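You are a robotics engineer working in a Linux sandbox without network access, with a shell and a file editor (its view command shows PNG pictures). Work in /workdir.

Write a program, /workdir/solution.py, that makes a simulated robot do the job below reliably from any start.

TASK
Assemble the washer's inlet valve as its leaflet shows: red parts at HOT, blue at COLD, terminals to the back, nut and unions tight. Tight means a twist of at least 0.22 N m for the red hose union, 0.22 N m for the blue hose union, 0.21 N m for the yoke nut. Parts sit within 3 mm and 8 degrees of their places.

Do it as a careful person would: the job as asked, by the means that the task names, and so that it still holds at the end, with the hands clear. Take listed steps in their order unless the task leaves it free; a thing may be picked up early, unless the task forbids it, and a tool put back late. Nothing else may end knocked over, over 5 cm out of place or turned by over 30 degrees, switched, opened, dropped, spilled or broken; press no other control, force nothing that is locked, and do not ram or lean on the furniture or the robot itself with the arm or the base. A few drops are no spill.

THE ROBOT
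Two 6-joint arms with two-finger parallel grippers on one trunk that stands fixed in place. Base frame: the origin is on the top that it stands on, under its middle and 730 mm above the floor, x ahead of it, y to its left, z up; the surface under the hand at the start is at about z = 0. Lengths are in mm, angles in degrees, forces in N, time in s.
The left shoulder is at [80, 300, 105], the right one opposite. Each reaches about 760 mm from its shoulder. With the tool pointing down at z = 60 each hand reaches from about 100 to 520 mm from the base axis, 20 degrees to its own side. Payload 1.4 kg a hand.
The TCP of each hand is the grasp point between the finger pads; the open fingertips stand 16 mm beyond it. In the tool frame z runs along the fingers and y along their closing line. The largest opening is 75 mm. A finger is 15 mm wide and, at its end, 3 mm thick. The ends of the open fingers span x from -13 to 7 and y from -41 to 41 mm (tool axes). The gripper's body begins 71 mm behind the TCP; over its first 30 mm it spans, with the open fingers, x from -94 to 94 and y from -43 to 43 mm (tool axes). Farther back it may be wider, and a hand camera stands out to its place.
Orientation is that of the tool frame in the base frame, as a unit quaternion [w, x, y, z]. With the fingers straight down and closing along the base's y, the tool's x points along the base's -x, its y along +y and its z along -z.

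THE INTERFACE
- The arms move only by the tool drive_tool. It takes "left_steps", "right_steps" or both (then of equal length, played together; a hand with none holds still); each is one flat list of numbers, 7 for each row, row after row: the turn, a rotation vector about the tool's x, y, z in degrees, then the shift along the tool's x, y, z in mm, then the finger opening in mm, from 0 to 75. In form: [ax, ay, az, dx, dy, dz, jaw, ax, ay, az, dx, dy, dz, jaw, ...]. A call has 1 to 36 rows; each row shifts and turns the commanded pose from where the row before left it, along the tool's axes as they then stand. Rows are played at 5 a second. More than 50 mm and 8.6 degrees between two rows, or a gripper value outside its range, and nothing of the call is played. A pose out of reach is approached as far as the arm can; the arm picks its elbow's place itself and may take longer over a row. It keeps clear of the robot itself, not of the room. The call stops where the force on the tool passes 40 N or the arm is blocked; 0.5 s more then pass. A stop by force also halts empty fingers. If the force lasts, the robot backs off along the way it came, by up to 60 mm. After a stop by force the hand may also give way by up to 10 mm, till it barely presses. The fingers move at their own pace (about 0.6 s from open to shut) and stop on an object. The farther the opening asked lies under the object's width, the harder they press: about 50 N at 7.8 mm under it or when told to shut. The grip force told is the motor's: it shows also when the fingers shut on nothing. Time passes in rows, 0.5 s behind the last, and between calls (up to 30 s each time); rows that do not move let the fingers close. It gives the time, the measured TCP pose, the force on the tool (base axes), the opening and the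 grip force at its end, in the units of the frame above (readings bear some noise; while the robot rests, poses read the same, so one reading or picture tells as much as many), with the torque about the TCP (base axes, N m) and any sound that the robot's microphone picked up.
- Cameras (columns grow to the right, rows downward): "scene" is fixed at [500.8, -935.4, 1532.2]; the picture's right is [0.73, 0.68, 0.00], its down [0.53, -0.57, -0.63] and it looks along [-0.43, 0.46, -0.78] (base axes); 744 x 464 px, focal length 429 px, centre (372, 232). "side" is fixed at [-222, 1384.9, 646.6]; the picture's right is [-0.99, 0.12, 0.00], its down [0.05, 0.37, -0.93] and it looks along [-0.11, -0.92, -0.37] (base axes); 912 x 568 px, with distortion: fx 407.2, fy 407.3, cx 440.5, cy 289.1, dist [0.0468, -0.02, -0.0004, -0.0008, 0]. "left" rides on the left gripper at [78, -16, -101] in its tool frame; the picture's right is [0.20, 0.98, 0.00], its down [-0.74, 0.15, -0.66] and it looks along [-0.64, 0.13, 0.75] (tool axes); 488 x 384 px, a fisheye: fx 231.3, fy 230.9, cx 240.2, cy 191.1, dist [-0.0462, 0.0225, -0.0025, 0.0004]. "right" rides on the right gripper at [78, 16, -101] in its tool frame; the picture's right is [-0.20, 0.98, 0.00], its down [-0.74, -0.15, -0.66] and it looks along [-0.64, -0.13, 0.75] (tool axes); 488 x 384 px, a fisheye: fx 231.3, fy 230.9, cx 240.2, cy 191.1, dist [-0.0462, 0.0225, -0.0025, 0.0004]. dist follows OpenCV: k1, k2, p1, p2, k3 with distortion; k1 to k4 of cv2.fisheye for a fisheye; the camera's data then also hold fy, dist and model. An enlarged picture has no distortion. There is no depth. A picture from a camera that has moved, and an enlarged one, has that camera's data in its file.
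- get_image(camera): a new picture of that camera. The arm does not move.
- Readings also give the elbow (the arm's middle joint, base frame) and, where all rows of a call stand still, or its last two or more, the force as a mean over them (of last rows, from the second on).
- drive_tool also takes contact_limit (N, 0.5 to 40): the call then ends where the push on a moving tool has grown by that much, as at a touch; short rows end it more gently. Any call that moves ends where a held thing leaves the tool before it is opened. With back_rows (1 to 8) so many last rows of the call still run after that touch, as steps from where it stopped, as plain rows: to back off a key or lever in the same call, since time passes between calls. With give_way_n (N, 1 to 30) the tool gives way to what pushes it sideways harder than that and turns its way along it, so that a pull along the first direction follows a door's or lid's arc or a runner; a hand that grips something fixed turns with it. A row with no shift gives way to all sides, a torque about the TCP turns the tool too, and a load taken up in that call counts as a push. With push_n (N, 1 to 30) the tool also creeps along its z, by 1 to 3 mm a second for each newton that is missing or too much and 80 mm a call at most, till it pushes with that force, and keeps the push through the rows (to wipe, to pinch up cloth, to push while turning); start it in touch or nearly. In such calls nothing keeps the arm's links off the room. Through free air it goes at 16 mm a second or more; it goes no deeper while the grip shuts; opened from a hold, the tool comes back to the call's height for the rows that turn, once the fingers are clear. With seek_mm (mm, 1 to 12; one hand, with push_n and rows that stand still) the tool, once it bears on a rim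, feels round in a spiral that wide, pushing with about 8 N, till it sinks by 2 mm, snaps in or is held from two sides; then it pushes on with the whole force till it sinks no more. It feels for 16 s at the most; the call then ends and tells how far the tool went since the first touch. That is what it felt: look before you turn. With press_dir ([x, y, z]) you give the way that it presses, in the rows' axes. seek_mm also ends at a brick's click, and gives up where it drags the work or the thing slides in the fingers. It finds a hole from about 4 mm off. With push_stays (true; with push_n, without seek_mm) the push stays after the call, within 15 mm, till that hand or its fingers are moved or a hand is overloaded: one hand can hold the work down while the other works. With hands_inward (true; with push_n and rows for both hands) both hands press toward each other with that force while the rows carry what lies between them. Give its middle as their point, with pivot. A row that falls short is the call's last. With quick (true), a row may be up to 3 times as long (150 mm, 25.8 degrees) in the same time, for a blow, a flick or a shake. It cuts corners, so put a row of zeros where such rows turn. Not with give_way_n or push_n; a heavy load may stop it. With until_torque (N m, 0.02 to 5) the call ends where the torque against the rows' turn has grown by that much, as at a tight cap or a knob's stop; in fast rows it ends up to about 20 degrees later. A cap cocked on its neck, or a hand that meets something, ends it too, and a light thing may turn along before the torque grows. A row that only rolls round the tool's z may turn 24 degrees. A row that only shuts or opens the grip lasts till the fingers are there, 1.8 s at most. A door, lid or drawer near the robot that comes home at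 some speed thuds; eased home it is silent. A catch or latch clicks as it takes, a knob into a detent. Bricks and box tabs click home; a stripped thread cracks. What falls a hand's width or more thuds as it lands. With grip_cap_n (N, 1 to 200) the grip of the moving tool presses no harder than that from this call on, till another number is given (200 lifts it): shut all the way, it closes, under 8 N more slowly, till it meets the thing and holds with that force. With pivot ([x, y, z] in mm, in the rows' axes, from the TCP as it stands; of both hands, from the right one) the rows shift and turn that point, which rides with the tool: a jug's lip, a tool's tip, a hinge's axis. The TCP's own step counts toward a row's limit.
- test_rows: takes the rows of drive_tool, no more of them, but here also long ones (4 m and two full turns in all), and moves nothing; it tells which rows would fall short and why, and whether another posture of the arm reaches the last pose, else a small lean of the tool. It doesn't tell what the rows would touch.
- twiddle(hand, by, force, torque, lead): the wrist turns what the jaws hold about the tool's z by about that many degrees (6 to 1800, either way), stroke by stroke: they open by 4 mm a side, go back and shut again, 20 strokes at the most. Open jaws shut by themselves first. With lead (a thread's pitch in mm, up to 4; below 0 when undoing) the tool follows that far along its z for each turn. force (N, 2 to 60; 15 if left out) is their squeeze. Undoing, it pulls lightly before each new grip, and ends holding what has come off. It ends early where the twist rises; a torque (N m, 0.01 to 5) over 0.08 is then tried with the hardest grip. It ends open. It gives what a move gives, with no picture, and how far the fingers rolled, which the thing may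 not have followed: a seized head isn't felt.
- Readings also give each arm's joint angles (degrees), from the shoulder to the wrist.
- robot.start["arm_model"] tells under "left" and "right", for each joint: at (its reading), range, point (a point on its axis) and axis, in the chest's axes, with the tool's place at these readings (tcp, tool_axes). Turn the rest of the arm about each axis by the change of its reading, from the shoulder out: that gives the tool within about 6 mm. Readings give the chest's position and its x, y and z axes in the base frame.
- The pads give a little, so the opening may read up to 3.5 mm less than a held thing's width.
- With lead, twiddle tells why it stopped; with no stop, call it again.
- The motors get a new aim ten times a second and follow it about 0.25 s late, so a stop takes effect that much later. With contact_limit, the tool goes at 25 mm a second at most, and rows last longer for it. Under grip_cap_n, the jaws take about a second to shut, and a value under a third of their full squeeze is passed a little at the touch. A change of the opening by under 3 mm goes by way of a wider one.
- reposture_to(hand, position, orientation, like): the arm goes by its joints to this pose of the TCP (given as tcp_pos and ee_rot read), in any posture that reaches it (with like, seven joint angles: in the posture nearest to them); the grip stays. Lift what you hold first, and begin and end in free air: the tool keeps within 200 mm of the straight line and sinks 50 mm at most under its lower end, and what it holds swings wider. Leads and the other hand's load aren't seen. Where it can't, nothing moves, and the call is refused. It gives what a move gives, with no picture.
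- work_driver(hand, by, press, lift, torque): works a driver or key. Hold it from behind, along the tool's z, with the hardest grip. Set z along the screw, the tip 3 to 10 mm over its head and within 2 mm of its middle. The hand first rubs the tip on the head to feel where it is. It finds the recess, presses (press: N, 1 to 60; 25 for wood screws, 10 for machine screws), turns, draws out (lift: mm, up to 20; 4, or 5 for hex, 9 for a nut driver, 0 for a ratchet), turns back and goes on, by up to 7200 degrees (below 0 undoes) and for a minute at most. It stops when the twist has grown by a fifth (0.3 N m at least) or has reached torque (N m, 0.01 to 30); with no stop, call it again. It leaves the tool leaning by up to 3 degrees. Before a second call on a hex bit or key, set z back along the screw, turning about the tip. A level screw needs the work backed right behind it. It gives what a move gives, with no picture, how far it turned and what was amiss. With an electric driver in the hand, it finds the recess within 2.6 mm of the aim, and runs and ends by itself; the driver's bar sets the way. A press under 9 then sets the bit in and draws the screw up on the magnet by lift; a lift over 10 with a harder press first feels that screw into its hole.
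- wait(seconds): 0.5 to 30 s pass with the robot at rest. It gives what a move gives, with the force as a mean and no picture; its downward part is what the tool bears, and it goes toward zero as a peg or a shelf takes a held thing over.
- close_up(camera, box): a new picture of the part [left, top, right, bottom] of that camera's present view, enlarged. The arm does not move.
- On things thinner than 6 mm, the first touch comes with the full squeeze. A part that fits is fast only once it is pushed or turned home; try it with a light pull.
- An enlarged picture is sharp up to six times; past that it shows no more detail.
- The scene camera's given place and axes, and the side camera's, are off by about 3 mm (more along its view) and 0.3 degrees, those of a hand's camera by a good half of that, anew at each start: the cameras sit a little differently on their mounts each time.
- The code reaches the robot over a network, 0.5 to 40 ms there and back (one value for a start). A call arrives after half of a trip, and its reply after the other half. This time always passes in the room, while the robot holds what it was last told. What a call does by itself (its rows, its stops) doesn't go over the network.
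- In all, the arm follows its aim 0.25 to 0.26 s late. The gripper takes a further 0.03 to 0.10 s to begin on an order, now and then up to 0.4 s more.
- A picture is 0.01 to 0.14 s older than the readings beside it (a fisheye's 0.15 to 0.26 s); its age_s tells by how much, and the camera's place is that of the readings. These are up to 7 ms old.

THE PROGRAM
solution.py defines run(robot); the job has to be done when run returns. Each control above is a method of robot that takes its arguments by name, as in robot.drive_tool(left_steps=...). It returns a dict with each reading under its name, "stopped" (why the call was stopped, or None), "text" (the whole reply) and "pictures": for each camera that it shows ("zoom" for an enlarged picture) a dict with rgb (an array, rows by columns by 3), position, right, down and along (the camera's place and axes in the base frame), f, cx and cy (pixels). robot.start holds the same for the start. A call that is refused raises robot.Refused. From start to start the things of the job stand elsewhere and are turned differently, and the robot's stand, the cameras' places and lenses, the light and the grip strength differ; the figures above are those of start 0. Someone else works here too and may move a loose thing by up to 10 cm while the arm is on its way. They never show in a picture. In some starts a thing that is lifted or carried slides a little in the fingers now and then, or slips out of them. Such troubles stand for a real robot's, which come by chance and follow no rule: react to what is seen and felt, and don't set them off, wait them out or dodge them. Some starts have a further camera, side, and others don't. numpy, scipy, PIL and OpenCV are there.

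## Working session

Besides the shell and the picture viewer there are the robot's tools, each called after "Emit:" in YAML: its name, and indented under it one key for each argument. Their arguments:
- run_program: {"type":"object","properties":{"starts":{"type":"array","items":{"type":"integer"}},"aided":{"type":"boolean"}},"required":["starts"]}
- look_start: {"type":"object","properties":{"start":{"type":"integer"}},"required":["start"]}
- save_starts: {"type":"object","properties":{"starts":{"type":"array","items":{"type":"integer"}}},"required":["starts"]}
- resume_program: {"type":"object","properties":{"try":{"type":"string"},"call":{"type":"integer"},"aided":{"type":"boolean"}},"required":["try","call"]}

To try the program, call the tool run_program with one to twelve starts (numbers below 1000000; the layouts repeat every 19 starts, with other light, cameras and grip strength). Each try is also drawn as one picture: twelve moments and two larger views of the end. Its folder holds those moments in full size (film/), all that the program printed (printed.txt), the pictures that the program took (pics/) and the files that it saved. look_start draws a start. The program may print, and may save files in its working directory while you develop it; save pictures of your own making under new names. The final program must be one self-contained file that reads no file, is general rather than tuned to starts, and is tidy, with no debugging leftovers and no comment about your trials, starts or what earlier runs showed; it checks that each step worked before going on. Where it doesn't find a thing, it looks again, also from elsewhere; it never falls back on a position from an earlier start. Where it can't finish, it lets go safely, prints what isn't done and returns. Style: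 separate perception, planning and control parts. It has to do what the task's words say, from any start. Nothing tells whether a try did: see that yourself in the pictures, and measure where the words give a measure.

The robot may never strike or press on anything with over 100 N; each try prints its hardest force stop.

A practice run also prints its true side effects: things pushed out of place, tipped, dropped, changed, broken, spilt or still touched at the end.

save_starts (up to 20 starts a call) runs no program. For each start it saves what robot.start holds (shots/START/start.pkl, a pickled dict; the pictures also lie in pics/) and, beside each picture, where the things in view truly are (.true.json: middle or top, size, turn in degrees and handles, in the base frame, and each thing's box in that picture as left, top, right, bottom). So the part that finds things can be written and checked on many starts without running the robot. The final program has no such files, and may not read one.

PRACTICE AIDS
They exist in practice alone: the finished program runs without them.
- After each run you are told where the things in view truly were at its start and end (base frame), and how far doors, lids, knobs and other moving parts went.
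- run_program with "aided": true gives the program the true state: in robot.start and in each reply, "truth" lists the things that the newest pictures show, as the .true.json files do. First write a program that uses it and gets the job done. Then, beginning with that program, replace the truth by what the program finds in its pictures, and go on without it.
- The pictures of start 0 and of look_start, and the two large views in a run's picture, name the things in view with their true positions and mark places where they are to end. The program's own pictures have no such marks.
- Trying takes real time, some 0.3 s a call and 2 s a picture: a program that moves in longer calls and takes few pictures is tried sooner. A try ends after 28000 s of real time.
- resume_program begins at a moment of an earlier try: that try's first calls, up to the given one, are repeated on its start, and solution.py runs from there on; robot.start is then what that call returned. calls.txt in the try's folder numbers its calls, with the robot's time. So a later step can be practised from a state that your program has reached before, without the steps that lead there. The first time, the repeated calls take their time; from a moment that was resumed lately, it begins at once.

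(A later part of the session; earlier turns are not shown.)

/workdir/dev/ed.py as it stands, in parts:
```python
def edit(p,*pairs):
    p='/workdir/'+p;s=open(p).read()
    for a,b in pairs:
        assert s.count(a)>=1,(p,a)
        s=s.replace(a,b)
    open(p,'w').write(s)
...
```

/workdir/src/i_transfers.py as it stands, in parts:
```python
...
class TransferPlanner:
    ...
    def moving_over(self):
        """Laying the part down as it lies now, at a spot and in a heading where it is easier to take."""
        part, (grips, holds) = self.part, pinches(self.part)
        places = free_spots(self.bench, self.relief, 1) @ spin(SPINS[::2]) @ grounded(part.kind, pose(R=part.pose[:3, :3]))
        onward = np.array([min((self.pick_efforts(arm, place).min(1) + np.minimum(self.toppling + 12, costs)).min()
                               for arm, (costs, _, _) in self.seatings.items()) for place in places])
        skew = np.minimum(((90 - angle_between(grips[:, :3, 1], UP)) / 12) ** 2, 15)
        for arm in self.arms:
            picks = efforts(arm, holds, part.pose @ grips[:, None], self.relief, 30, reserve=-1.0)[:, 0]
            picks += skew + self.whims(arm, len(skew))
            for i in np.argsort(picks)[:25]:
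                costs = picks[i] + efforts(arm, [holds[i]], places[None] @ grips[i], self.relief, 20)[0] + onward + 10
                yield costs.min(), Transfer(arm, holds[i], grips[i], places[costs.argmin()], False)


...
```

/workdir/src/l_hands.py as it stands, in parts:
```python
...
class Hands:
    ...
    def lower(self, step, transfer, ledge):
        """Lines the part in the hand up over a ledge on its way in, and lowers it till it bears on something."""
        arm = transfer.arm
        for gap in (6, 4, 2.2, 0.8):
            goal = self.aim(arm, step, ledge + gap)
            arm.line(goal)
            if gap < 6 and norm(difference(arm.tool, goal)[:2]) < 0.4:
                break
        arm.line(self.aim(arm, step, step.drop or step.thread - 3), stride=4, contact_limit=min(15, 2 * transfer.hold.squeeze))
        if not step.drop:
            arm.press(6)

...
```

```bash
cd /workdir; cat src/c_robot_model.py src/h_planning.py; grep -v "^ \|^==" runs/039_start26/out.txt
```

```text
# =============================================================================
# Models: the robot
# =============================================================================

SIDES = {'left': 1, 'right': -1}
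SHOULDER_OUT, SHOULDER_Z, ELBOW_ZERO = 20.0, 105.0, 13.75
LINKS = np.array([264.0, 252.25, 74.0])
WRIST_TO_TCP = np.array([44.0, 0.0, 166.3])
JOINT_LIMITS = np.array([[-148, 148], [-88, 118], [28, 175], [-88, 88], [-88, 88], [-118, 118]])
WIDE_OPEN, NARROW = 75.0, 10.0

# Cross-sections of a finger in the tool frame: z, its span in x, its span beyond half the opening.
FINGER = [(-48.0, (-70.8, 7.2), (3.0, 22.6)), (-38.4, (-53.3, 7.2), (2.5, 18.6)),
          (-11.4, (-28.5, 7.0), (0.66, 7.5)), (15.6, (-5.2, 6.8), (-0.06, 2.83))]
FINGERTIP, FINGERTIP_HALF_WIDTH = np.array([0.8, 0.0, 15.6]), 6.0
PALM = Shape([box((-76, -14), (-58, 58), (-72, -48)), box((-94, -2), (-46, 46), (-200, -68))])
CAMERAS = {side: Shape([box((56, 100), (-22 - 16 * side, 22 - 16 * side), (-125, -79)), box((0, 70), (-20, 20), (-150, -105))])
           for side in SIDES.values()}
STAND = Shape([lathe([(56, 0), (56, 250)])]
              + [solid for y in (300, -300) for solid in (box((24, 96), (y - 100, y + 100), (0, 4)),
                                                          lathe([(42, 0), (42, 60), (56, 60), (56, 150)], x=60, y=y))])


def arm_base(side):
    return np.array([60.0, 300.0 * side, 0.0])


def link_slopes(q):
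    return np.cumsum(q[..., 1:4], -1) - [0, ELBOW_ZERO, 0]


def joint_points(side, q):
    """The shoulder, the elbow, the end of the forearm and the middle of the wrist."""
    slopes = link_slopes(q)
    links = np.stack([LINKS * sin(slopes), 0 * slopes, LINKS * cos(slopes)], -1)
    points = np.cumsum(np.insert(links, 0, [SHOULDER_OUT, 0, SHOULDER_Z], -2), -2)
    return apply(pose(arm_base(side), turn('z', q[..., 0])), points)


def forward(side, q):
    R = turn('z', q[..., 0]) @ turn('y', link_slopes(q)[..., 2]) @ turn('x', q[..., 4]) @ turn('z', q[..., 5])
    return pose(joint_points(side, q)[..., 3, :] + R @ WRIST_TO_TCP, R)


def joints(side, T):
    """The joint angles for a tool pose; out of reach, the elbow comes out past its limit."""
    wrist = T[..., :3, 3] - rotate(T, WRIST_TO_TCP) - arm_base(side)
    swivel = heading(wrist)
    R = turn('z', -swivel) @ T[..., :3, :3]
    slope = arctan(R[..., 0, 2], R[..., 2, 2]) % 360
    out = norm(wrist[..., :2]) - SHOULDER_OUT - LINKS[2] * sin(slope)
    up = wrist[..., 2] - SHOULDER_Z - LINKS[2] * cos(slope)
    upper, fore = LINKS[:2]
    bend = np.degrees(np.arccos(np.clip((out ** 2 + up ** 2 - upper ** 2 - fore ** 2) / (2 * upper * fore), -1, 1)))
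    shoulder = arctan(out, up) - arctan(fore * sin(bend), upper + fore * cos(bend))
    return np.stack([swivel, shoulder, bend + ELBOW_ZERO, slope - shoulder - bend - ELBOW_ZERO,
                     arctan(-R[..., 1, 2], norm(R[..., 1, :2])), arctan(R[..., 1, 0], R[..., 1, 1])], -1)


def joint_room(q):
    """How far the joints are from the nearest limit."""
    return np.minimum(q - JOINT_LIMITS[:, 0], JOINT_LIMITS[:, 1] - q).min(-1)


@lru_cache(maxsize=None)
def hand_outline(side):
    """Points on the hand, and how far each has to stay from the axis of the upper arm."""
    clouds = [np.vstack([shape.vertices, shape.cloud(30)]) for shape in (fingers(45), PALM, CAMERAS[side])]
    return np.vstack(clouds), np.repeat([72, 72, 48], [len(cloud) for cloud in clouds])


def freedom(side, q):
    """How far postures are from the joints' limits (degrees) and from meeting the robot itself (2 mm for a degree)."""
    outline, least = hand_outline(side)
    points, joint = apply(forward(side, q), outline), joint_points(side, q)[..., None, :]
    shoulder, along = joint[..., 0, :, :], unit(joint[..., 1, :, :] - joint[..., 0, :, :])
    nearest = shoulder + along * np.clip(np.sum((points - shoulder) * along, -1, keepdims=True), 0, LINKS[0])
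    from_base = norm(np.maximum(np.abs(points - arm_base(side)) - [36, 100, 40], 0))
    from_arms = np.minimum(norm(points - nearest), norm(points - arm_base(-side) - [SHOULDER_OUT, 0, SHOULDER_Z]))
    gaps = np.min([from_arms - least, from_base - 22, norm(points[..., :2]) - 72, points[..., 0] - 30], (0, -1))
    return np.minimum(joint_room(q), 4 + gaps / 2)


def within_limits(q):
    return np.clip(q, JOINT_LIMITS[:, 0] + 2, JOINT_LIMITS[:, 1] - 2)


def drawn_in(q):
    """Postures within the limits; where the elbow would be too straight, the tool keeps its slope."""
    bent = within_limits(q)[..., 2:3] - q[..., 2:3]
    return within_limits(q + np.maximum(bent, 0) * [0, -0.5, 1, -0.5, 0, 0])


def weight_torques(q):
    """Roughly what the arm's own weight puts on each joint, in N m."""
    slopes = link_slopes(q)
    levers = LINKS * sin(slopes) / 1000
    wrist = 10 * (levers[..., 2] + 0.056 * sin(slopes[..., 2]) * cos(q[..., 4]))
    elbow = wrist + 18 * levers[..., 1]
    sideways = 0.56 * cos(slopes[..., 2]) * sin(q[..., 4])
    return np.stack([0 * wrist, elbow + 28 * levers[..., 0], elbow, wrist, sideways, 0 * wrist], -1)


def links(side, q):
    points = joint_points(side, q)
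    return Shape([rod(a, b, 40) for a, b in zip(points, points[1:])])


def fingers(opening, margin=0.0):
    return Shape([Solid([rounded(np.ptp(xs) / 2 + margin, np.ptp(ys) / 2 + margin, 0, z + margin,
                                 np.mean(xs), side * (opening / 2 + np.mean(ys))) for z, xs, ys in FINGER])
                  for side in (1, -1)])


# =============================================================================
# Planning: free space
# =============================================================================

TALLEST_LOOSE = 62.0


@lru_cache(maxsize=None)
def hand_clouds(side, opening):
    """Points on the fingers, and on the rest of the hand with its camera."""
    tips = fingers(opening)
    near, far = tips.cloud(2.5), tips.cloud(6)
    return (np.vstack([tips.vertices, near[near[:, 2] > 2], far]),
            np.vstack([PALM.vertices, PALM.cloud(12), CAMERAS[side].vertices, CAMERAS[side].cloud(10)]))


def hand_clearance(relief, side, tools, opening, headroom=np.inf):
    tips, body = hand_clouds(side, round(opening))
    return np.minimum(relief.clearance(tools, tips, headroom), 1.5 * relief.clearance(tools, body) - 4)


def between(a, b):
    """Joint readings from one posture to another, in small steps."""
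    return np.linspace(a, b, int(np.abs(b - a).max() / 1.5) + 2)


def comes_clear(room, margin):
    """Whether the room along a path never falls short of a margin, unless it does at first and grows from there."""
    return room[-1] >= margin and np.all(room >= np.minimum(np.maximum.accumulate(room), margin))


def plan_route(arm, goal, opening, relief):
    """Joint readings over the start and over a goal, between which the hand clears everything; or None.

    The hand rises as it is, and takes on the new opening as it crosses over.
    """
    ends = np.array([arm.q, goal])
    tools, load = arm.tool_at(ends), arm.load_cloud()
    tips = np.vstack([fingers(arm.jaw).vertices, fingers(opening).vertices, load])

    def leg(a, b, openings):
        path = arm.tool_at(between(a, b))
        room = np.min([relief.clearance(path, load), *(hand_clearance(relief, arm.side, path, width) for width in openings)], 0)
        return path, room, norm(np.diff(path[:, :3, 3], axis=0)) @ (1 + np.maximum(18 - room[1:], 0) ** 2 / 10)

    def route(heights):
        lifts = np.maximum(heights - apply(tools, tips)[..., 2].min(1), 0)
        above = np.where(lifts[:, None] > 1, drawn_in(arm.readings_for(raised(tools, lifts))), ends)
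        _, rising, rise = leg(ends[0], above[0], [arm.jaw])
        path, crossing, cross = leg(*above, {arm.jaw, opening})
        _, sinking, sink = leg(above[1], ends[1], [opening])
        under_way = path[norm(path[:, None, :2, 3] - tools[:, :2, 3]).min(1) > 20]
        clear = comes_clear(rising, 0) and comes_clear(crossing, 5) and min(crossing.min(), sinking.min()) >= 0
        return [(rise + cross + sink, above)] if clear and np.all(apply(under_way, tips)[..., 2] > TALLEST_LOOSE) else []

    levels = [0, *(TALLEST_LOOSE + np.array([8, 25, 45, 70, 100, 140]))]
    for choices in (zip(levels, levels), permutations(levels, 2)):
        routes = [found for heights in choices for found in route(np.array(heights))]
        if routes:
            return min(routes, key=lambda found: found[0])[1]
    return None


def lookouts(arm, point, distances, rolls, leans, cants=(0,)):
    """Tool poses whose camera has a point in the free part of its picture."""
    distance, roll, lean, cant = grid(distances, rolls, leans, cants)
    R = hand_axes(heading(point - arm_base(arm.side)) + roll, lean, cant)
    sight = arm.mount[:3, 3] + np.outer(distance, unit([-0.33, 0.1 * arm.side, 0.94]))
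    return pose(point - rotate(R, sight), R)


def usable(arm, tools, relief, margin=12):
    """Which tool poses are within reach and clear of everything."""
    good = (freedom(arm.side, arm.readings_for(tools)) > 3) & (tools[:, 2, 3] > TALLEST_LOOSE + 35)
    if good.any():
        good[good] = np.min([hand_clearance(relief, arm.side, tools[good], width) for width in (NARROW, WIDE_OPEN)], 0) >= margin
    return good


def watch_post(arm, valve, relief):
    """A tool pose from which an arm sees the seats from its own side and leaves the valve to the other."""
    distance, bearing, rise, yaw, lean, cant = grid([300, 340, 380, 420], [50, 60], [30, 38], range(-10, 60, 10),
                                                    [0, 15, 30], [-20, 0, 20])
    eyes = apply(valve, distance[:, None] * np.c_[-cos(bearing) * cos(rise), arm.side * sin(bearing) * cos(rise), sin(rise)])
    R = hand_axes(heading(valve[:3, 0]) - arm.side * yaw, lean, cant)
    tools = pose(eyes - rotate(R, arm.mount[:3, 3]), R)
    seats = apply(valve, np.column_stack(grid([-55, 55], [-70, 0, 70], [0, 70])))
    hand = apply(inverse(valve) @ tools, np.vstack([PALM.vertices, fingers(NARROW).vertices]))
    apart = (arm.side * hand[..., 1]).min(1)
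    good = usable(arm, tools, relief, 18) & arm.sees(tools, seats, NARROW).all(1) & (apart > 175)
    cost = distance - 0.5 * np.minimum(apart, 220) + 0.3 * np.abs(cant) - bearing + rise
    return tools[np.argmin(np.where(good, cost, np.inf))] if good.any() else None


def hover(arm, tool, relief):
    """A tool pose over another one with the open fingers clear of everything, as far as the arm reaches."""
    lowest = apply(tool, fingers(WIDE_OPEN).vertices)[:, 2].min()
    distances = max(TALLEST_LOOSE + 8 - lowest, 35) + np.array([[0], [20], [45]])
    tools = arm.tool_at(drawn_in(arm.readings_for(backed_off(tool, distances))))
    room = np.minimum(hand_clearance(relief, arm.side, tools, WIDE_OPEN), relief.clearance(tools, FINGERTIP[None]) + 5)
    return tools[np.argmax(np.minimum(room, 8))]


def varied(arm, tools, count):
    """So many of the tool poses, as unlike each other in posture as can be, in the order of a short tour."""
    q = arm.readings_for(tools)
    chosen = [np.argmin(norm(q - arm.q))]
    while len(chosen) < min(count, len(q)):
        chosen.append(np.argmax(norm(q[:, None] - q[chosen]).min(1)))
    tour = [chosen.pop(0)]
    while chosen:
        tour.append(chosen.pop(np.argmin(norm(q[chosen] - q[tour[-1]]))))
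    return tools[tour]


def search_points(bench, margin):
    """Points on and round the board at which parts may lie within reach."""
    x, y = grid(np.arange(-205 - margin, 126 + margin, 20.0), np.arange(-380 - margin, 381 + margin, 20.0))
    points = apply(bench.board, np.c_[x, y, np.zeros(len(x))])
    points[:, 2] = bench.ground.height(points) + 10.0
    reach = np.min([norm(points - arm_base(side)) for side in SIDES.values()], 0)
    return points[(points[:, 0] > 90) & (points[:, 2] < VALVE_TOP + 12) & (reach > 75) & (reach < 610)]


def in_plain_view(eyes, points):
    """Which points are near enough to each eye, and seen steeply enough."""
    rays = eyes[..., None, :] - points
    return (norm(rays) < 430) & (angle_between(rays, UP) < 42)


def plan_look(arm, points, worth, relief, blockers):
    """The tool pose from which the camera sees the greatest worth of points, and that worth."""
    bearing, out, height, lean, roll = grid(range(-60, 46, 15), [120, 200, 280, 360, 440], [130, 190, 250],
                                            [-10, 10, 30], [-80, -40, 0, 40, 80])
    bearing, out, roll = (bearing + RANDOM.uniform(-7, 7)) * arm.side, out + RANDOM.uniform(-30, 30), roll + RANDOM.uniform(-20, 20)
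    tools = pose(arm_base(arm.side) + np.c_[out * cos(bearing), out * sin(bearing), height],
                 turn('z', bearing) @ turn('y', -lean) @ turn('z', roll) @ DOWN)
    tools = tools[(np.abs(tools[:, 1, 3]) < 520) & (tools[:, 0, 3] > 130)]
    tools = tools[usable(arm, tools, relief, 18)]
    eyes, q = (tools @ arm.mount)[:, :3, 3], arm.readings_for(tools)
    seen = in_plain_view(eyes, points)
    ease = np.exp(-np.abs(q - arm.q).max(1) / 400)
    rough = np.argsort(-(seen @ worth) * ease)[:150]
    seen = seen[rough] & arm.sees(tools[rough], points, NARROW)
    best, most = None, 0.0
    for k in np.argsort(-(seen @ worth) * ease[rough])[:12]:
        i = rough[k]
        view = View.whole(arm.first_picture, tools[i] @ arm.mount, blockers + [(links(arm.side, q[i]), np.eye(4))])
        gain = worth[seen[k]] @ view.shows(points[seen[k]]) * ease[i]
        if gain > most:
            best, most = tools[i], gain
    return best, most


coil at HOT: it does not sit in its place
hose union at COLD: there is no way to take it
hose union at COLD: there is no way to take it
The valve is assembled.
end call 1166 t 1653.7 real 2585 cpu 241 pics 414 MB 358
```

```bash
cd /workdir/dev; python3 - <<'P'
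from ed import edit
edit('src/l_hands.py',("contact_limit=min(15, 2 * transfer.hold.squeeze)","contact_limit=min(15, 4 * transfer.hold.squeeze)"))
edit('src/i_transfers.py',("self.relief, 30, reserve=-1.0)[:, 0]","self.relief, 30, reserve=-1.0 - min(2 * self.mishaps, 5))[:, 0]"))
P
cd ..; ./build.sh; cd dev; python3 lint.py; cd ..; cat src/a_geometry.py src/b_shapes.py
```

```text
2288 solution.py
undefined set()
unused ['_', 'run']
attrs []
from collections import Counter, namedtuple
from copy import copy
from functools import cached_property, lru_cache
from itertools import permutations

import cv2
import numpy as np
from scipy.optimize import least_squares
from scipy.spatial.transform import Rotation

# =============================================================================
# Geometry: poses are 4 x 4 matrices, singly or in stacks; units are mm and degrees
# =============================================================================

UP = np.array([0.0, 0.0, 1.0])
DOWN = np.diag([-1.0, 1.0, -1.0])
RANDOM = np.random.default_rng(0)


def norm(v):
    return np.linalg.norm(v, axis=-1)


def unit(v):
    v = np.asarray(v, float)
    return v / np.maximum(norm(v), 1e-12)[..., None]


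def sin(degrees):
    return np.sin(np.radians(degrees))


def cos(degrees):
    return np.cos(np.radians(degrees))


def arctan(y, x):
    return np.degrees(np.arctan2(y, x))


def wrap(degrees, period=360.0):
    return (degrees + period / 2) % period - period / 2


def heading(v):
    return arctan(v[..., 1], v[..., 0])


def angle_between(a, b):
    return arctan(norm(np.cross(a, b)), np.sum(a * b, -1))


def rotation(vector):
    angle = norm(vector)[..., None, None]
    K = np.cross(np.eye(3), unit(vector)[..., None, :])
    return np.eye(3) + sin(angle) * K + (1 - cos(angle)) * K @ K


def rotation_vector(R):
    return Rotation.from_matrix(R.reshape(-1, 3, 3)).as_rotvec(degrees=True).reshape(R.shape[:-1])


def turn(axis, degrees):
    """The rotation about 'x', 'y' or 'z'."""
    return rotation(np.multiply.outer(degrees, np.eye(3)['xyz'.index(axis)]))


def swing(a, b):
    """The smallest rotation that takes direction a to direction b."""
    return rotation(unit(np.cross(a, b) + [1e-9, 0, 0]) * angle_between(a, b)[..., None])


def pose(position=(0, 0, 0), R=np.eye(3)):
    T = np.zeros(np.broadcast_shapes(np.shape(position)[:-1], np.shape(R)[:-2]) + (4, 4))
    T[..., :3, :3], T[..., :3, 3], T[..., 3, 3] = R, position, 1
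    return T


def spin(degrees):
    return pose(R=turn('z', degrees))


def rotate(R, vector):
    return (R[..., :3, :3] @ np.asarray(vector, float)[..., None])[..., 0]


def inverse(T):
    R = T[..., :3, :3].swapaxes(-1, -2)
    return pose(-rotate(R, T[..., :3, 3]), R)


def apply(T, points):
    """Points of the frame T in the outer frame; for a stack of poses, one set of points each."""
    shift = T[:3, 3] if T.ndim == 2 else T[..., None, :3, 3]
    return np.asarray(points, float) @ T[..., :3, :3].swapaxes(-1, -2) + shift


def shifted(T, shift):
    return pose(shift) @ T


def raised(T, height):
    return shifted(T, np.multiply.outer(height, UP))


def nudged(T, step):
    """T after a step (shift, rotation vector) along the outer axes, turned about its own origin."""
    return pose(T[..., :3, 3] + step[..., :3], rotation(step[..., 3:]) @ T[..., :3, :3])


def difference(A, B):
    """The step for nudged() that takes B to A."""
    turned = A[..., :3, :3] @ B[..., :3, :3].swapaxes(-1, -2)
    return np.concatenate([A[..., :3, 3] - B[..., :3, 3], rotation_vector(turned)], -1)


def upright(T):
    """T with its z axis set to the vertical."""
    return pose(T[..., :3, 3], swing(T[..., :3, 2], UP) @ T[..., :3, :3])


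def levelled(T, height):
    return pose([*T[:2, 3], height], turn('z', heading(T[:3, 0])))


def tilt(T):
    return angle_between(T[..., :3, 2], UP)


def grid(*ranges):
    return [values.ravel() for values in np.meshgrid(*ranges)]


def hand_axes(yaw, lean, cant=0.0):
    """The tool pointing down, leant towards a heading and canted about that heading."""
    return turn('z', yaw) @ turn('y', -np.asarray(lean)) @ turn('x', cant) @ DOWN


# =============================================================================
# Models: solids, and the edges that they show from an eye
# =============================================================================

PATCH = 2.5


class Solid:
    """A mesh through rings of points, each counter-clockwise, going up on its outside.

    It is closed by two caps or, if hollow, by joining the last ring to the first.
    """

    def __init__(self, rings, paint=None, hollow=False):
        self.rings, self.paint, self.hollow = np.asarray(rings, float), paint, hollow
        count, n = self.rings.shape[:2]
        i, j, ends = np.arange(n), (np.arange(n) + 1) % n, np.full(n, count * n)
        faces = [] if hollow else [(ends, j, i), (ends + 1, ends - n + i, ends - n + j)]
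        for ring in range(count if hollow else count - 1):
            low, high = ring * n, (ring + 1) % count * n
            faces += [(low + i, low + j, high + j), (low + i, high + j, high + i)]
        faces = np.hstack(faces).T
        self.vertices = np.vstack([self.rings.reshape(-1, 3), self.rings[[0, -1]].mean(1)])
        self.corners = a, b, c = self.vertices[faces.T]
        self.normals = np.cross(b - a, c - a)
        self.middle = (self.vertices.min(0) + self.vertices.max(0)) / 2
        self.radius = norm(self.vertices - self.middle).max()
        sides = np.sort(np.stack([faces, np.roll(faces, 1, 1)], -1).reshape(-1, 2))
        order = np.lexsort(sides.T)
        self.edges, self.edge_faces = sides[order[::2]], (order // 3).reshape(-1, 2)

    def facing(self, eye):
        return np.sum(self.normals * (eye - self.corners[0]), 1) > 0

    def silhouette(self, eye):
        front = self.facing(eye)[self.edge_faces]
        return self.vertices[self.edges[front[:, 0] != front[:, 1]]]

    def hides(self, eye, points, slack):
        hidden = np.zeros(len(points), bool)
        rays, length = unit(points - eye), norm(points - eye)
        near = np.flatnonzero(np.sum((self.middle - eye) ** 2) - (rays @ (self.middle - eye)) ** 2 < self.radius ** 2)
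        if len(near):
            front = self.facing(eye)
            a, b, c = self.corners[:, front] - eye
            i, j = np.nonzero((rays[near] @ np.cross([b, c, a], [a, b, c]).swapaxes(1, 2) > 0).all(0))
            normals = self.normals[front][j]
            depth = np.sum(a[j] * normals, 1) / np.sum(rays[near[i]] * normals, 1)
            hidden[near[i[depth < length[near[i]] - slack]]] = True
        return hidden

    def surface(self, spacing):
        """Points spread evenly over the surface, and their normals."""
        area = np.cumsum(norm(self.normals)) / 2
        index = np.arange(int(area[-1] / spacing ** 2) + 1) + 0.5
        face = np.searchsorted(area, index / len(index) * area[-1])
        u, v = np.sqrt(index * 0.7549 % 1)[:, None], (index * 0.5698 % 1)[:, None]
        a, b, c = self.corners[:, face]
        return a + u * (b - a) + u * v * (c - b), unit(self.normals[face])


def circle(radius, z, x=0.0, y=0.0, lobes=0.0):
    a = np.arange(0, 360, 10)
    radius = 1.0025 * radius + lobes * cos(6 * a)
    return np.column_stack([x + radius * cos(a), y + radius * sin(a), np.full(len(a), float(z))])


def rounded(half_x, half_y, corner, z, x=0.0, y=0.0):
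    points = [(sx * (half_x - corner) + corner * cos(a), sy * (half_y - corner) + corner * sin(a), 0.0)
              for k, (sx, sy) in enumerate([(1, 1), (-1, 1), (-1, -1), (1, -1)])
              for a in 90 * k + np.linspace(0, 90, 6 if corner else 1)]
    return np.array(points) + [x, y, z]


def lathe(profile, paint=None, x=0.0, y=0.0, hollow=False):
    return Solid([circle(r, z, x, y) for r, z in profile], paint, hollow)


def box(xs, ys, zs, paint=None, corner=0.0):
    return Solid([rounded(np.ptp(xs) / 2, np.ptp(ys) / 2, corner, z, np.mean(xs), np.mean(ys)) for z in zs], paint)


def rod(start, end, radius):
    T = pose(start, swing(UP, end - start))
    return Solid([apply(T, circle(radius, z)[::4]) for z in (-radius, norm(end - start) + radius)])


class Shape:
    """Solids, and closed lines on them that show as edges wherever they can be seen."""

    def __init__(self, solids, lines=()):
        self.solids, self.lines = solids, lines
        self.vertices = np.vstack([solid.vertices for solid in solids])
        self.middle = (self.vertices.min(0) + self.vertices.max(0)) / 2
        self.radius = norm(self.vertices - self.middle).max()

    def hides(self, eye, points, slack=0.8):
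        return np.any([solid.hides(eye, points, slack) for solid in self.solids], 0)

    def contains(self, points):
        return np.all([self.hides(self.middle + 500 * way, points, 1.5) for way in np.r_[np.eye(3), -np.eye(3)]], 0)

    def edges(self, eye, spacing):
        """Points on the edges seen from the eye, their tangents, and the length each stands for."""
        segments = np.concatenate([solid.silhouette(eye) for solid in self.solids]
                                  + [np.stack([line, np.roll(line, -1, 0)], 1) for line in self.lines])
        _, first = np.unique(np.round(segments.sum(1) @ [1.0, 0.713, 0.377], 3), return_index=True)
        start, span = segments[first, 0], segments[first, 1] - segments[first, 0]
        length = norm(span)
        count = np.maximum(np.round(length / spacing), 1).astype(int)
        owner = np.repeat(np.arange(len(start)), count)
        share = (np.arange(len(owner)) - np.repeat(np.cumsum(count) - count, count) + 0.5) / count[owner]
        points = start[owner] + share[:, None] * span[owner]
        seen = ~self.hides(eye, points) & (length[owner] > 1e-3)
        return points[seen], unit(span[owner][seen]), (length / count)[owner][seen]

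    def cloud(self, spacing):
        return np.vstack([solid.surface(spacing)[0] for solid in self.solids])

    @cached_property
    def skin(self):
        """Points on the painted solids, their normals, and their paints."""
        patches = [(*solid.surface(PATCH), solid.paint) for solid in self.solids if solid.paint]
        return (np.vstack([patch[0] for patch in patches] or [np.zeros((0, 3))]),
                np.vstack([patch[1] for patch in patches] or [np.zeros((0, 3))]),
                np.array([paint for points, _, paint in patches for _ in points]))


def combined(placed):
    """One shape out of several (shape, pose) pairs."""
    return Shape([Solid(apply(T, solid.rings), hollow=solid.hollow) for shape, T in placed for solid in shape.solids],
                 [apply(T, line) for shape, T in placed for line in shape.lines])


class Relief:
    """The height of the highest thing over each square mm of the table, widened step by step."""

    ORIGIN, SIZE = np.array([-150, -750]), np.array([1000, 1500])
    MARGINS = (0, 1, 2, 3, 5, 8, 12, 18)

    def __init__(self, things):
        heights = np.zeros(self.SIZE, np.uint8)
        slices = [apply(T, np.vstack(pair)) for shape, T in things for solid in shape.solids
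                  for pair in zip(solid.rings, solid.rings[1:])]
        for points in sorted(slices, key=lambda points: points[:, 2].max()):
            outline = cv2.convexHull(np.int32(np.round((points[:, :2] - self.ORIGIN)[:, ::-1] * 16)))
            cv2.fillConvexPoly(heights, outline, int(np.clip(np.round(points[:, 2].max()), 0, 255)), shift=4)
        self.levels = {}
        for margin in range(self.MARGINS[-1] + 1):
            if margin in self.MARGINS:
                self.levels[margin] = heights
            heights = cv2.dilate(heights, cv2.getStructuringElement((cv2.MORPH_RECT, cv2.MORPH_CROSS)[margin % 2], (3, 3)))

    def cells(self, points):
        cells = np.clip(np.round(points[..., :2] - self.ORIGIN), 0, self.SIZE - 1).astype(int)
        return cells[..., 0], cells[..., 1]

    def height(self, points):
        return self.levels[0][self.cells(points)]

    def heights_near(self, point, radius):
        (left, right), (front, back) = self.cells(point + np.array([[-radius], [radius]]))
        return set(self.levels[0][left:right + 1, front:back + 1].ravel().tolist())

    def clearance(self, poses, cloud, headroom=np.inf):
        """The widest margin that a cloud keeps at each pose, or -1; downwards, headroom is enough."""
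        if len(poses) > 100:
            return np.concatenate([self.clearance(poses[i:i + 100], cloud, headroom) for i in range(0, len(poses), 100)])
        points = apply(poses, cloud)
        (x, y), z = self.cells(points), points[..., 2]
        result, owner = np.full(len(poses), -1.0), np.indices(z.shape)[0]
        for margin in self.MARGINS[::-1]:
            tight = z < self.levels[margin][x, y] + float(min(margin, headroom))
            x, y, z, owner = x[tight], y[tight], z[tight], owner[tight]
            result[(result < 0) & (np.bincount(owner, minlength=len(poses)) == 0)] = margin
        return result
```

```bash
cd /workdir; cat src/e_pictures.py src/f_finding.py src/g_calibration.py
```

```text
# =============================================================================
# Perception: views, and fitting a shape to the edges in them
# =============================================================================

class Lens:
    """Projects between a camera's own frame and its pixels."""

    def __init__(self, f, centre, k=None):
        self.f, self.centre, self.k, self.fisheye = np.array(f), np.array(centre), k, k is not None

    @classmethod
    def of(cls, picture):
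        f, centre = [picture['f'], picture.get('fy', picture['f'])], np.array([picture['cx'], picture['cy']])
        return cls(f, centre - 0.5, picture['dist']) if picture.get('model') == 'fisheye' else cls(f, centre - 0.2)

    def _bent(self, theta):
        return theta * np.polyval(np.r_[self.k[::-1], 1.0], theta ** 2)

    def project(self, points):
        xy, z = points[..., :2], points[..., 2:]
        if not self.fisheye:
            return self.centre + self.f * xy / np.maximum(z, 1e-3)
        return self.centre + self.f * unit(xy) * self._bent(np.arctan2(norm(xy)[..., None], z))

    def rays(self, pixels):
        xy = (np.asarray(pixels, float) - self.centre) / self.f
        if not self.fisheye:
            return unit(np.concatenate([xy, np.ones_like(xy[..., :1])], -1))
        theta = r = norm(xy)[..., None]
        for _ in range(8):
            theta = theta + r - self._bent(theta)
        return np.concatenate([unit(xy) * np.sin(theta), np.cos(theta)], -1)


def lab_colours(rgb):
    return cv2.cvtColor(rgb.astype(np.float32) / 255, cv2.COLOR_RGB2Lab)


def colour_gradients(lab, blur):
    """The x and y gradients of lightness and of the two colour channels."""
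    smooth = np.dstack([cv2.GaussianBlur(lab[..., 0], (0, 0), blur),
                        cv2.GaussianBlur(lab[..., 1:], (0, 0), max(blur, 1.2))])
    return [cv2.Sobel(smooth, cv2.CV_32F, dx, 1 - dx, scale=0.125) for dx in (1, 0)]


def clarity(gradient):
    """How clear an edge is, from 0 to 1."""
    return gradient ** 2 / (gradient ** 2 + 1)


class View:
    """A picture, where its camera stood, and the (shape, pose) pairs that may block its sight."""

    def __init__(self, rgb, lens, camera, blockers, valid):
        self.rgb, self.lens, self.camera, self.blockers = rgb, lens, camera, blockers
        self.valid = cv2.erode(np.uint8(valid), np.ones((5, 5)), borderValue=0)
        self._gradients = {}

    @classmethod
    def whole(cls, picture, camera, blockers):
        """The view of a fisheye picture; its corners are dark."""
        lens, (rows, columns) = Lens.of(picture), np.indices(picture['rgb'].shape[:2])
        return cls(picture['rgb'], lens, camera, blockers, np.hypot(columns - lens.centre[0], rows - lens.centre[1]) < 236)

    @classmethod
    def enlarged(cls, picture, camera, blockers, axis, half_angle):
        """The view of an enlarged picture, as if the camera had been turned to look along an axis."""
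        R, f = swing(UP, axis), 0.97 * picture['f'] / axis[2] ** 1.5
        size = int(2 * f * np.tan(half_angle))
        lens = Lens([f, f], [size / 2, size / 2])
        pixels = np.float32([[0, 0], [size, 0], [size, size], [0, size]]) / 2 + size / 4
        warp = cv2.getPerspectiveTransform(np.float32(Lens.of(picture).project(lens.rays(pixels) @ R.T)), pixels)
        rgb = cv2.warpPerspective(picture['rgb'], warp, (size, size), flags=cv2.INTER_CUBIC, borderMode=cv2.BORDER_REPLICATE)
        valid = cv2.warpPerspective(np.ones(picture['rgb'].shape[:2], np.uint8), warp, (size, size))
        return cls(rgb, lens, camera @ pose(R=R), blockers, valid)

    @property
    def eye(self):
        return self.camera[:3, 3]

    def behind(self, blockers):
        view = copy(self)
        view.blockers = self.blockers + blockers
        return view

    def project(self, points):
        return self.lens.project(apply(inverse(self.camera), points))

    def rays(self, pixels):
        return rotate(self.camera, self.lens.rays(pixels))

    def on_level(self, pixels, z):
        rays = self.rays(pixels)
        return self.eye + rays * (z - self.eye[2]) / np.minimum(rays[..., 2:], -1e-3)

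    def scale(self, point):
        """Pixels per mm at a point."""
        return self.lens.f[0] / norm(point - self.eye)

    def shows(self, points):
        pixels = np.clip(np.round(self.project(points)), 0, np.array(self.valid.shape[::-1]) - 1).astype(int)
        seen = (self.valid[pixels[:, 1], pixels[:, 0]] > 0) & ((points - self.eye) @ self.camera[:3, 2] > 10)
        for shape, T in self.blockers:
            back = inverse(T)
            seen[seen] = ~shape.hides(apply(back, self.eye), apply(back, points[seen]))
        return seen

    def outline(self, shape, T, spacing):
        """The visible edges of a shape: points, their pixels, normals there, and lengths in pixels."""
        points, tangents, lengths = shape.edges(apply(inverse(T), self.eye), spacing)
        points, tangents = apply(T, points), rotate(T, tangents)
        seen = self.shows(points)
        pixels = self.project(points[seen])
        along = (self.project(points[seen] + 0.01 * tangents[seen]) - pixels) / 0.01
        return points[seen], pixels, unit(along) @ [[0, 1], [-1, 0]], norm(along) * lengths[seen]

    def edges_across(self, pixels, normals, reach):
        """Along each normal: where edges lie, and how clear each is, from 0 to 1."""
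        blur = 0.7 if reach < 5 else 1.2
        if blur not in self._gradients:
            self._gradients[blur] = colour_gradients(lab_colours(self.rgb), blur)
        step = np.clip(reach / 10, 0.25, 1.0)
        offsets = np.arange(-2 * reach, 2 * reach + step, step)
        x, y = np.float32(pixels.T[..., None] + offsets * normals.T[..., None])
        gx, gy = (cv2.remap(g, x, y, cv2.INTER_CUBIC) for g in self._gradients[blur])
        nx, ny = np.float32(normals.T[..., None, None])
        across = norm(gx * nx + gy * ny) * cv2.remap(self.valid, x, y, cv2.INTER_NEAREST)
        strength = np.maximum(across - norm(gy * nx - gx * ny), 0)[:, 1:-1]
        before, here, after = across[:, :-2], across[:, 1:-1], across[:, 2:]
        peak = (here > before) & (here >= after)
        places = offsets[1:-1] + peak * step * (before - after) / np.minimum(2 * (before + after - 2 * here), -1e-6)
        return places, peak * clarity(strength)


class EdgeSearch:
    """The edges of one view that lie near a shape's outline, and how a step of the shape moves that."""

    def __init__(self, view, shape, T, reach):
        scale = view.scale(apply(T, shape.middle))
        self.reach = np.clip(reach * scale, 2.0, 24.0)
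        self.points, pixels, normals, lengths = view.outline(shape, T, max(8 / scale, shape.radius / 40))
        self.weights = np.minimum(lengths / 8, 1)
        moved = view.project(self.points[:, None] + 0.01 * np.eye(3)) - pixels[:, None]
        slopes = np.sum(moved * normals[:, None], 2) / 0.01
        self.jacobian = np.c_[slopes, np.radians(np.cross(self.points - T[:3, 3], slopes))]
        if len(pixels):
            self.places, self.clarity = view.edges_across(pixels, normals, self.reach)

    def pull(self, step, narrowing):
        """Where the edges draw each outline point after a step, how firmly, and how well it lies on one."""
        spread = max(self.reach * narrowing, 0.6)
        shares = self.clarity * np.exp(-0.5 * ((self.places - (self.jacobian @ step)[:, None]) / spread) ** 2)
        total = shares.sum(1)
        firmness = self.weights * total / (total + 0.15) / spread ** 2
        return (shares * self.places).sum(1) / (total + 1e-9), firmness, shares.max(1)


class Fit:
    """The pose at which a shape best lies on the edges in some views.

    doubt is the covariance of the guess; reaches tell how far edges are sought, pass by pass.
    score is the share of the outline that lies on edges; information is the inverse covariance.
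    """

    def __init__(self, shape, guess, views, doubt, reaches=(2.0, 1.0, 0.5, 0.3), start=None):
        self.pose, self.score = guess if start is None else start, 0.0
        self.information = prior = np.linalg.inv(doubt)
        for reach in reaches:
            searches = [EdgeSearch(view, shape, self.pose, reach) for view in views]
            searches = [search for search in searches if search.weights.sum() > 3]
            if not searches:
                self.score = 0.0
                return
            J, step = np.vstack([search.jacobian for search in searches]), np.zeros(6)
            held_back = prior @ difference(guess, self.pose)
            for narrowing in np.geomspace(1, 0.25, 7):
                targets, firmness, matches = np.hstack([search.pull(step, narrowing) for search in searches])
                self.information = (J.T * firmness) @ J + prior
                step = np.linalg.solve(self.information, (J.T * firmness) @ targets + held_back)
            self.pose = nudged(self.pose, step)
            self.score = np.average(matches, weights=np.hstack([search.weights for search in searches]))


def doubt(shift, angle, axes=np.eye(3)):
    """The covariance of a pose from its standard deviations along and about some axes."""
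    basis = np.kron(np.eye(2), axes[:3, :3])
    return basis @ np.diag(np.r_[np.broadcast_to(shift, 3), np.broadcast_to(angle, 3)] ** 2.0) @ basis.T


# =============================================================================
# Perception: finding things
# =============================================================================

def camera_mount(picture, read_tool, opening):
    """The camera's pose in the tool frame, set right by where it sees the fingers."""
    axes = Rotation.from_matrix(np.column_stack([picture[key] for key in ('right', 'down', 'along')])).as_matrix()
    told = inverse(read_tool) @ pose(picture['position'], axes)
    fit = Fit(fingers(opening), np.eye(4), [View.whole(picture, told, [])], doubt(3, 0.1), (2.5, 1.5, 1, 0.7))
    return inverse(fit.pose) @ told if fit.score > 0.3 else told


CONVINCING = 0.54

# Each paint as the logarithms of its red and of its blue over its green.
PAINTS = {'wood': (0.24, -0.33), 'grey': (0.03, -0.03), 'yellow': (0.2, -0.66), 'orange': (0.62, -0.54),
          'red': (0.85, -0.2), 'blue': (-0.3, 0.4)}


class Clues:
    """A view's edges by direction, and its paints, on a grid of cells; known outlines are left out."""

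    CELL, RIM, DIRECTIONS = 0.7, 95, np.arange(0, 180, 15)

    def __init__(self, view, point, known=()):
        self.view, self.cell = view, self.CELL * view.scale(point)
        rgb, valid = (cv2.resize(image, None, fx=1 / self.cell, fy=1 / self.cell, interpolation=cv2.INTER_AREA)
                      for image in (view.rgb, view.valid))
        gx, gy = colour_gradients(lab_colours(rgb), 0.7)
        across = np.float32([norm(gx * cos(a) + gy * sin(a)) for a in self.DIRECTIONS])
        self.size, counted = np.array(valid.shape[::-1]), np.array([valid] * len(across))
        for shape, T in known:
            _, pixels, normals, _ = view.outline(shape, T, 1.5)
            for cell, direction in zip(self.cells(pixels).tolist(), self.directions(normals)):
                for k in range(direction - 2, direction + 3):
                    cv2.circle(counted[k % len(counted)], cell, 5, 0, -1)
        self.edges = clarity(np.maximum(across - 1.5 * np.roll(across, 6, 0), 0)) * counted
        logs, brightness = np.log(cv2.GaussianBlur(rgb, (0, 0), 0.7) + 6.0), rgb.max(-1)
        nearest = norm((logs[..., ::2] - logs[..., 1:2])[:, :, None] - list(PAINTS.values())).argmin(-1)
        self.paints = {name: nearest == k for k, name in enumerate(PAINTS)}
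        grey, dark = self.paints['grey'], brightness < 0.6 * np.percentile(brightness, 75)
        self.paints.update(black=dark, grey=grey & (brightness > 0.4 * np.percentile(brightness, 75)), steel=grey & (brightness > 40))
        layers = [*enumerate(self.edges - 0.25 * counted), *((name, (mask - 0.7) * valid) for name, mask in self.paints.items())]
        self.layers = {key: np.pad(np.float32(layer), self.RIM) for key, layer in layers}

    def cells(self, pixels):
        return np.clip((pixels + 0.5) / self.cell, 0, self.size - 1).astype(int)

    def directions(self, normals):
        return np.round(heading(normals) / 15).astype(int) % len(self.DIRECTIONS)

    def patches(self, shape, T):
        """Cells, paints and areas of a shape's visible skin. Steel mirrors its surroundings unless it faces up."""
        points, normals, paints = shape.skin
        eye = apply(inverse(T), self.view.eye)
        facing = np.sum(normals * unit(eye - points), 1)
        seen = (facing > 0.3) & ((paints != 'steel') | (rotate(T, normals)[:, 2] > 0.8))
        seen[seen] = ~shape.hides(eye, points[seen]) & self.view.shows(apply(T, points[seen]))
        return self.cells(self.view.project(apply(T, points[seen]))), paints[seen], facing[seen] * PATCH ** 2

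    def likeness(self, kind, T):
        """The share of a part's main paint that shows where it should."""
        cells, paints, areas = self.patches(kind.shape, T)
        areas = areas * (paints == kind.paint)
        return self.paints[kind.paint][cells[:, 1], cells[:, 0]] @ areas / max(areas.sum(), 1)

    def painted_area(self, paint, point, radius):
        (x, y), (rows, columns) = self.cells(self.view.project(point)), np.indices(self.size[::-1])
        return self.paints[paint][np.hypot(columns - x, rows - y) < radius / self.CELL].sum() * self.CELL ** 2

    def slide(self, shape, T, reach):
        """The evidence for a shape at its best place on the same level within reach, and its pose there."""
        view, reach = self.view, min(int(reach / self.CELL), self.RIM)
        _, pixels, normals, lengths = view.outline(shape, T, 2.5)
        cells, paints, areas = self.patches(shape, T)
        total = np.zeros((2 * reach + 1, 2 * reach + 1), np.float32)
        for (x, y), key, weight in zip(np.vstack([self.cells(pixels), cells]) + self.RIM, [*self.directions(normals), *paints],
                                       np.float32(np.r_[lengths / self.cell * self.CELL, 0.1 * areas])):
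            total += weight * self.layers[key][y - reach:y + reach + 1, x - reach:x + reach + 1]
        middle, (row, column) = apply(T, shape.middle), np.unravel_index(total.argmax(), total.shape)
        place = view.on_level(view.project(middle) + self.cell * np.array([column - reach, row - reach]), middle[2])
        return total.max(), shifted(T, place - middle)

    def busy_pixels(self):
        """Pixels round which edges run in more than one direction, the busiest first."""
        sums = np.array([cv2.GaussianBlur(np.maximum(layer - 0.3, 0), (0, 0), 5 / self.CELL) for layer in np.float32(self.edges)])
        busy = sums.sum(0) - np.abs(np.tensordot(np.exp(2j * np.radians(self.DIRECTIONS)), sums, 1))
        rows, columns = np.nonzero((busy > 0.22) & (busy == cv2.dilate(busy, np.ones((21, 21)))))
        return (np.c_[columns, rows][np.argsort(-busy[rows, columns])] + 0.5) * self.cell - 0.5


def best_fit(shape, guess, views, covariance, enough, reaches=(2, 1, 0.5, 0.3)):
    """A fit from the guess; unless that scores enough, also from the likeliest poses within the doubt."""
    best = Fit(shape, guess, views, covariance, reaches)
    reach, scatter = 3 * np.sqrt(np.diag(covariance)[:3].max()), RANDOM.multivariate_normal(np.zeros(6), covariance, 30)
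    for view in views:
        if best.score < enough:
            clues = Clues(view, apply(guess, shape.middle))
            slid = [clues.slide(shape, T, reach) for T in [guess, *nudged(guess, scatter)]]
            for _, start in slid[:1] + sorted(slid[1:], key=lambda found: -found[0])[:4]:
                fit = Fit(shape, guess, views, covariance, reaches, start)
                best = fit if fit.score > best.score + 0.02 else best
    return best


def unexplained(view, point, bench):
    """Points round which a view shows more than the fixtures would, the most striking first."""
    pixels = Clues(view, point, [(VALVE, bench.valve), (BOARD, bench.board), (RESTS, bench.board)]).busy_pixels()
    pixels = pixels[view.behind([bench.leaflet, (STAND, np.eye(4))]).shows(view.on_level(pixels, 0))]
    high, low = view.on_level(pixels, VALVE_TOP + 8), view.on_level(pixels, BOARD_TOP + 10)
    return np.where((bench.ground.height(high) >= VALVE_TOP)[:, None], high, low)


def attitudes(kind, tilts):
    """Poses of a part that cover all its looks at some tilts, each with its lowest point at height 0."""
    spins = np.arange(0, kind.period, min(15, 400 / kind.shape.radius) if kind.period > 15 else 15)
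    poses = pose(R=np.array([turn('z', a) @ turn('x', tilt) @ turn('z', b) for tilt in tilts
                             for a in np.linspace(0, 360, int(sin(tilt) * 20) + 1, endpoint=False)
                             for b in (range(0, kind.period, 90) if tilt == 90 else spins - a)]))
    return grounded(kind, poses)


def supported(kind, T, level, ground):
    """Whether there is ground at this level under a part's lowest points."""
    vertices = apply(T, kind.shape.vertices)
    foot = vertices[vertices[:, 2] < vertices[:, 2].min() + 1]
    return level in ground.heights_near(foot.mean(0), 3 + 0.7 * norm(foot - foot.mean(0)).max())


def guesses(clues, kind, point, ground, standing):
    """The likeliest poses of a part near a point: standing, or else lying or leaning on a ledge."""
    view, shape, found = clues.view, kind.shape, []
    reach = 8 + 0.9 * shape.radius
    levels = ground.heights_near(point, reach + 15) & {0, BOARD_TOP, REST_TOP, VALVE_TOP}
    for level in levels:
        leans = [lean for lean in (20, 42) if level < max(levels) and sin(lean) * shape.radius < 20]
        tilts = [0] if standing else [*kind.rests[1:], *leans]
        for T in raised(attitudes(kind, tilts), level) if tilts else []:
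            middle = apply(T, shape.middle)
            evidence, T = clues.slide(shape, shifted(T, view.on_level(view.project(point), middle[2]) - middle), reach)
            if supported(kind, T, level, ground):
                found.append((evidence, T))
    return [T for _, T in sorted(found, key=lambda guess: -guess[0])[:4]]


def recognise(view, point, kinds, bench, known, expected=None, leeway=10):
    """The part that best accounts for what a view shows near a point, beside the known shapes; or None.

    A part that is expected there is known by its outline alone, all others by their paint too.
    """
    clues = Clues(view.behind(known), point, known + [(VALVE, bench.valve), (BOARD, bench.board)])
    kinds = [kind for kind in kinds
             if clues.painted_area(kind.paint, point, kind.shape.radius + 10) > 0.15 * kind.shape.radius ** 2]

    def appraise(kind, guess, by_outline):
        shape, level = kind.shape, tilt(guess) < 3
        fit = Fit(shape, guess, [clues.view], doubt((3, 3, 1), (0.3, 0.3, 8) if level else 4), (2, 1, 0.6, 0.4))
        evidence, trust = clues.slide(shape, fit.pose, 0)[0], fit.score - (0 if level else 0.12)
        clear = fit.score > 0.4 and evidence > (2 if level else 25) + 0.05 * shape.radius ** 2
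        alike = by_outline and trust > CONVINCING or clues.likeness(kind, fit.pose) > np.clip(1 - fit.score, 0.35, 0.55)
        there = norm(view.project(apply(fit.pose, kind.cloud)) - view.project(point)).min() < leeway * view.scale(point)
        return [(evidence * trust, Thing(kind, fit.pose, trust))] if clear and alike and there else []

    found, best = [], None
    for guess in [expected.pose, clues.slide(expected.kind.shape, expected.pose, 8)[1]] if expected else []:
        found += appraise(expected.kind, guess, True)
    for standing in (True, False):
        for kind in kinds:
            for guess in guesses(clues, kind, point, bench.ground, standing):
                found += appraise(kind, guess, False)
        best = max(found, key=lambda merit_and_thing: merit_and_thing[0], default=(0, None))[1]
        if best and best.trust > CONVINCING:
            break
    return best


def blobs(mask, least):
    stats, middles = cv2.connectedComponentsWithStats(np.uint8(mask))[2:]
    return middles[1:][stats[1:, cv2.CC_STAT_AREA] >= least]


def find_valve(view, shape):
    """Fits the valve's shape wherever a red and a blue patch lie as far apart as the rings of its inlets."""
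    r, g, b = np.moveaxis(cv2.GaussianBlur(view.rgb, (0, 0), 0.8) + 1.0, 2, 0)
    reds = view.on_level(blobs((r > 2.0 * g) & (r > 45), 15), VALVE_TOP)
    blues = view.on_level(blobs((b > 1.7 * r) & (b > 45), 15), VALVE_TOP)
    best = None
    for red in reds[norm(reds - view.eye) < 480]:
        for blue in blues[np.abs(norm(blues - red) - 2 * INLET_Y) < 25]:
            guess = pose((red + blue) / 2, turn('z', heading(red - blue) - 90)) @ pose([-INLET_X, 0, 0])
            fit = best_fit(shape, guess, [view], doubt((12, 12, 8), 4), 0.7, (6, 3, 1.5, 1))
            best = fit if best is None or fit.score > best.score else best
    return best if best is not None and best.score > 0.45 else None


def find_leaflet(views, guess):
    starts = guess @ pose(np.column_stack(grid([0, 20], range(-96, 97, 16), [0])))
    best = max((Fit(LEAFLET, guess, views, doubt((15, 40, 4), (0.5, 1, 3)), (12, 8, 5), start) for start in starts),
               key=lambda fit: fit.score)
    return best if best.score > 0.55 else None


# =============================================================================
# Perception: where the arms truly are, learnt from their sightings of the valve
# =============================================================================

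class Calibration:
    """The stand may lean; each arm has joint offsets, joint flex under its weight, and an offset of the tool."""

    USUAL = np.r_[np.zeros(6), 0, 0, 0, 0.5, 1.2, 0, -0.7, 0, 0, 0, 0, 0]
    SPREAD = np.r_[1, 1, 1.5, 2.5, 2.5, 2, 0.01, 0.1, 0.15, 0.5, 0.7, 0.01, 0.7, 0.7, 0.7, 0.3, 0.3, 0.3]

    def __init__(self):
        self.errors = {side: self.USUAL for side in SIDES.values()}
        self.stand, self.valve, self.sightings = np.eye(4), None, []

    def tool(self, side, q):
        """The tool's true pose at these joint readings."""
        errors = self.errors[side]
        return self.stand @ forward(side, q + errors[:6] + errors[6:12] * weight_torques(q)) @ nudged(np.eye(4), errors[12:])

    def readings(self, side, tool):
        """The joint readings at which the tool truly has this pose."""
        errors = self.errors[side]
        q = joints(side, inverse(self.stand) @ tool @ inverse(nudged(np.eye(4), errors[12:]))) - errors[:6]
        return q - errors[6:12] * weight_torques(q - errors[6:12] * weight_torques(q))

    def learn(self, side, q, fit):
        """Takes in a fit of the valve that was made with the present errors at these joint readings."""
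        covariance = 2 * np.linalg.inv(fit.information) + doubt(0.35, 0.12)
        weight = np.linalg.cholesky(np.linalg.inv(covariance)).T
        self.sightings.append((side, q, inverse(self.tool(side, q)) @ fit.pose, weight))
        sides, qs, seen, weights = map(np.array, zip(*self.sightings))

        def adopt(x):
            self.valve = pose([x[0], x[1], VALVE_TOP], turn('z', x[2]))
            self.stand = pose([0, 0, x[3]], rotation(np.r_[x[4:6], 0]))
            self.errors = dict(zip(SIDES.values(), x[6:].reshape(2, -1)))

        def residuals(x):
            adopt(x)
            out = [x[2:6] / [20, 3, 1, 1]]
            for side, errors in self.errors.items():
                mine = sides == side
                out.append((errors - self.USUAL) / self.SPREAD)
                if mine.any():
                    off = difference(self.tool(side, qs[mine]) @ seen[mine], self.valve)
                    off = (weights[mine] @ off[..., None])[..., 0]
                    out.append((off / (1 + (norm(off)[:, None] / 5) ** 2) ** 0.25).ravel())
            return np.concatenate(out)

        valve = fit.pose if self.valve is None else self.valve
        guess = np.concatenate([valve[:2, 3], [heading(valve[:3, 0]), self.stand[2, 3]],
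                                rotation_vector(self.stand[:3, :3])[:2], *self.errors.values()])
        adopt(least_squares(residuals, guess, method='lm', ftol=1e-4, x_scale=1.0).x)
```

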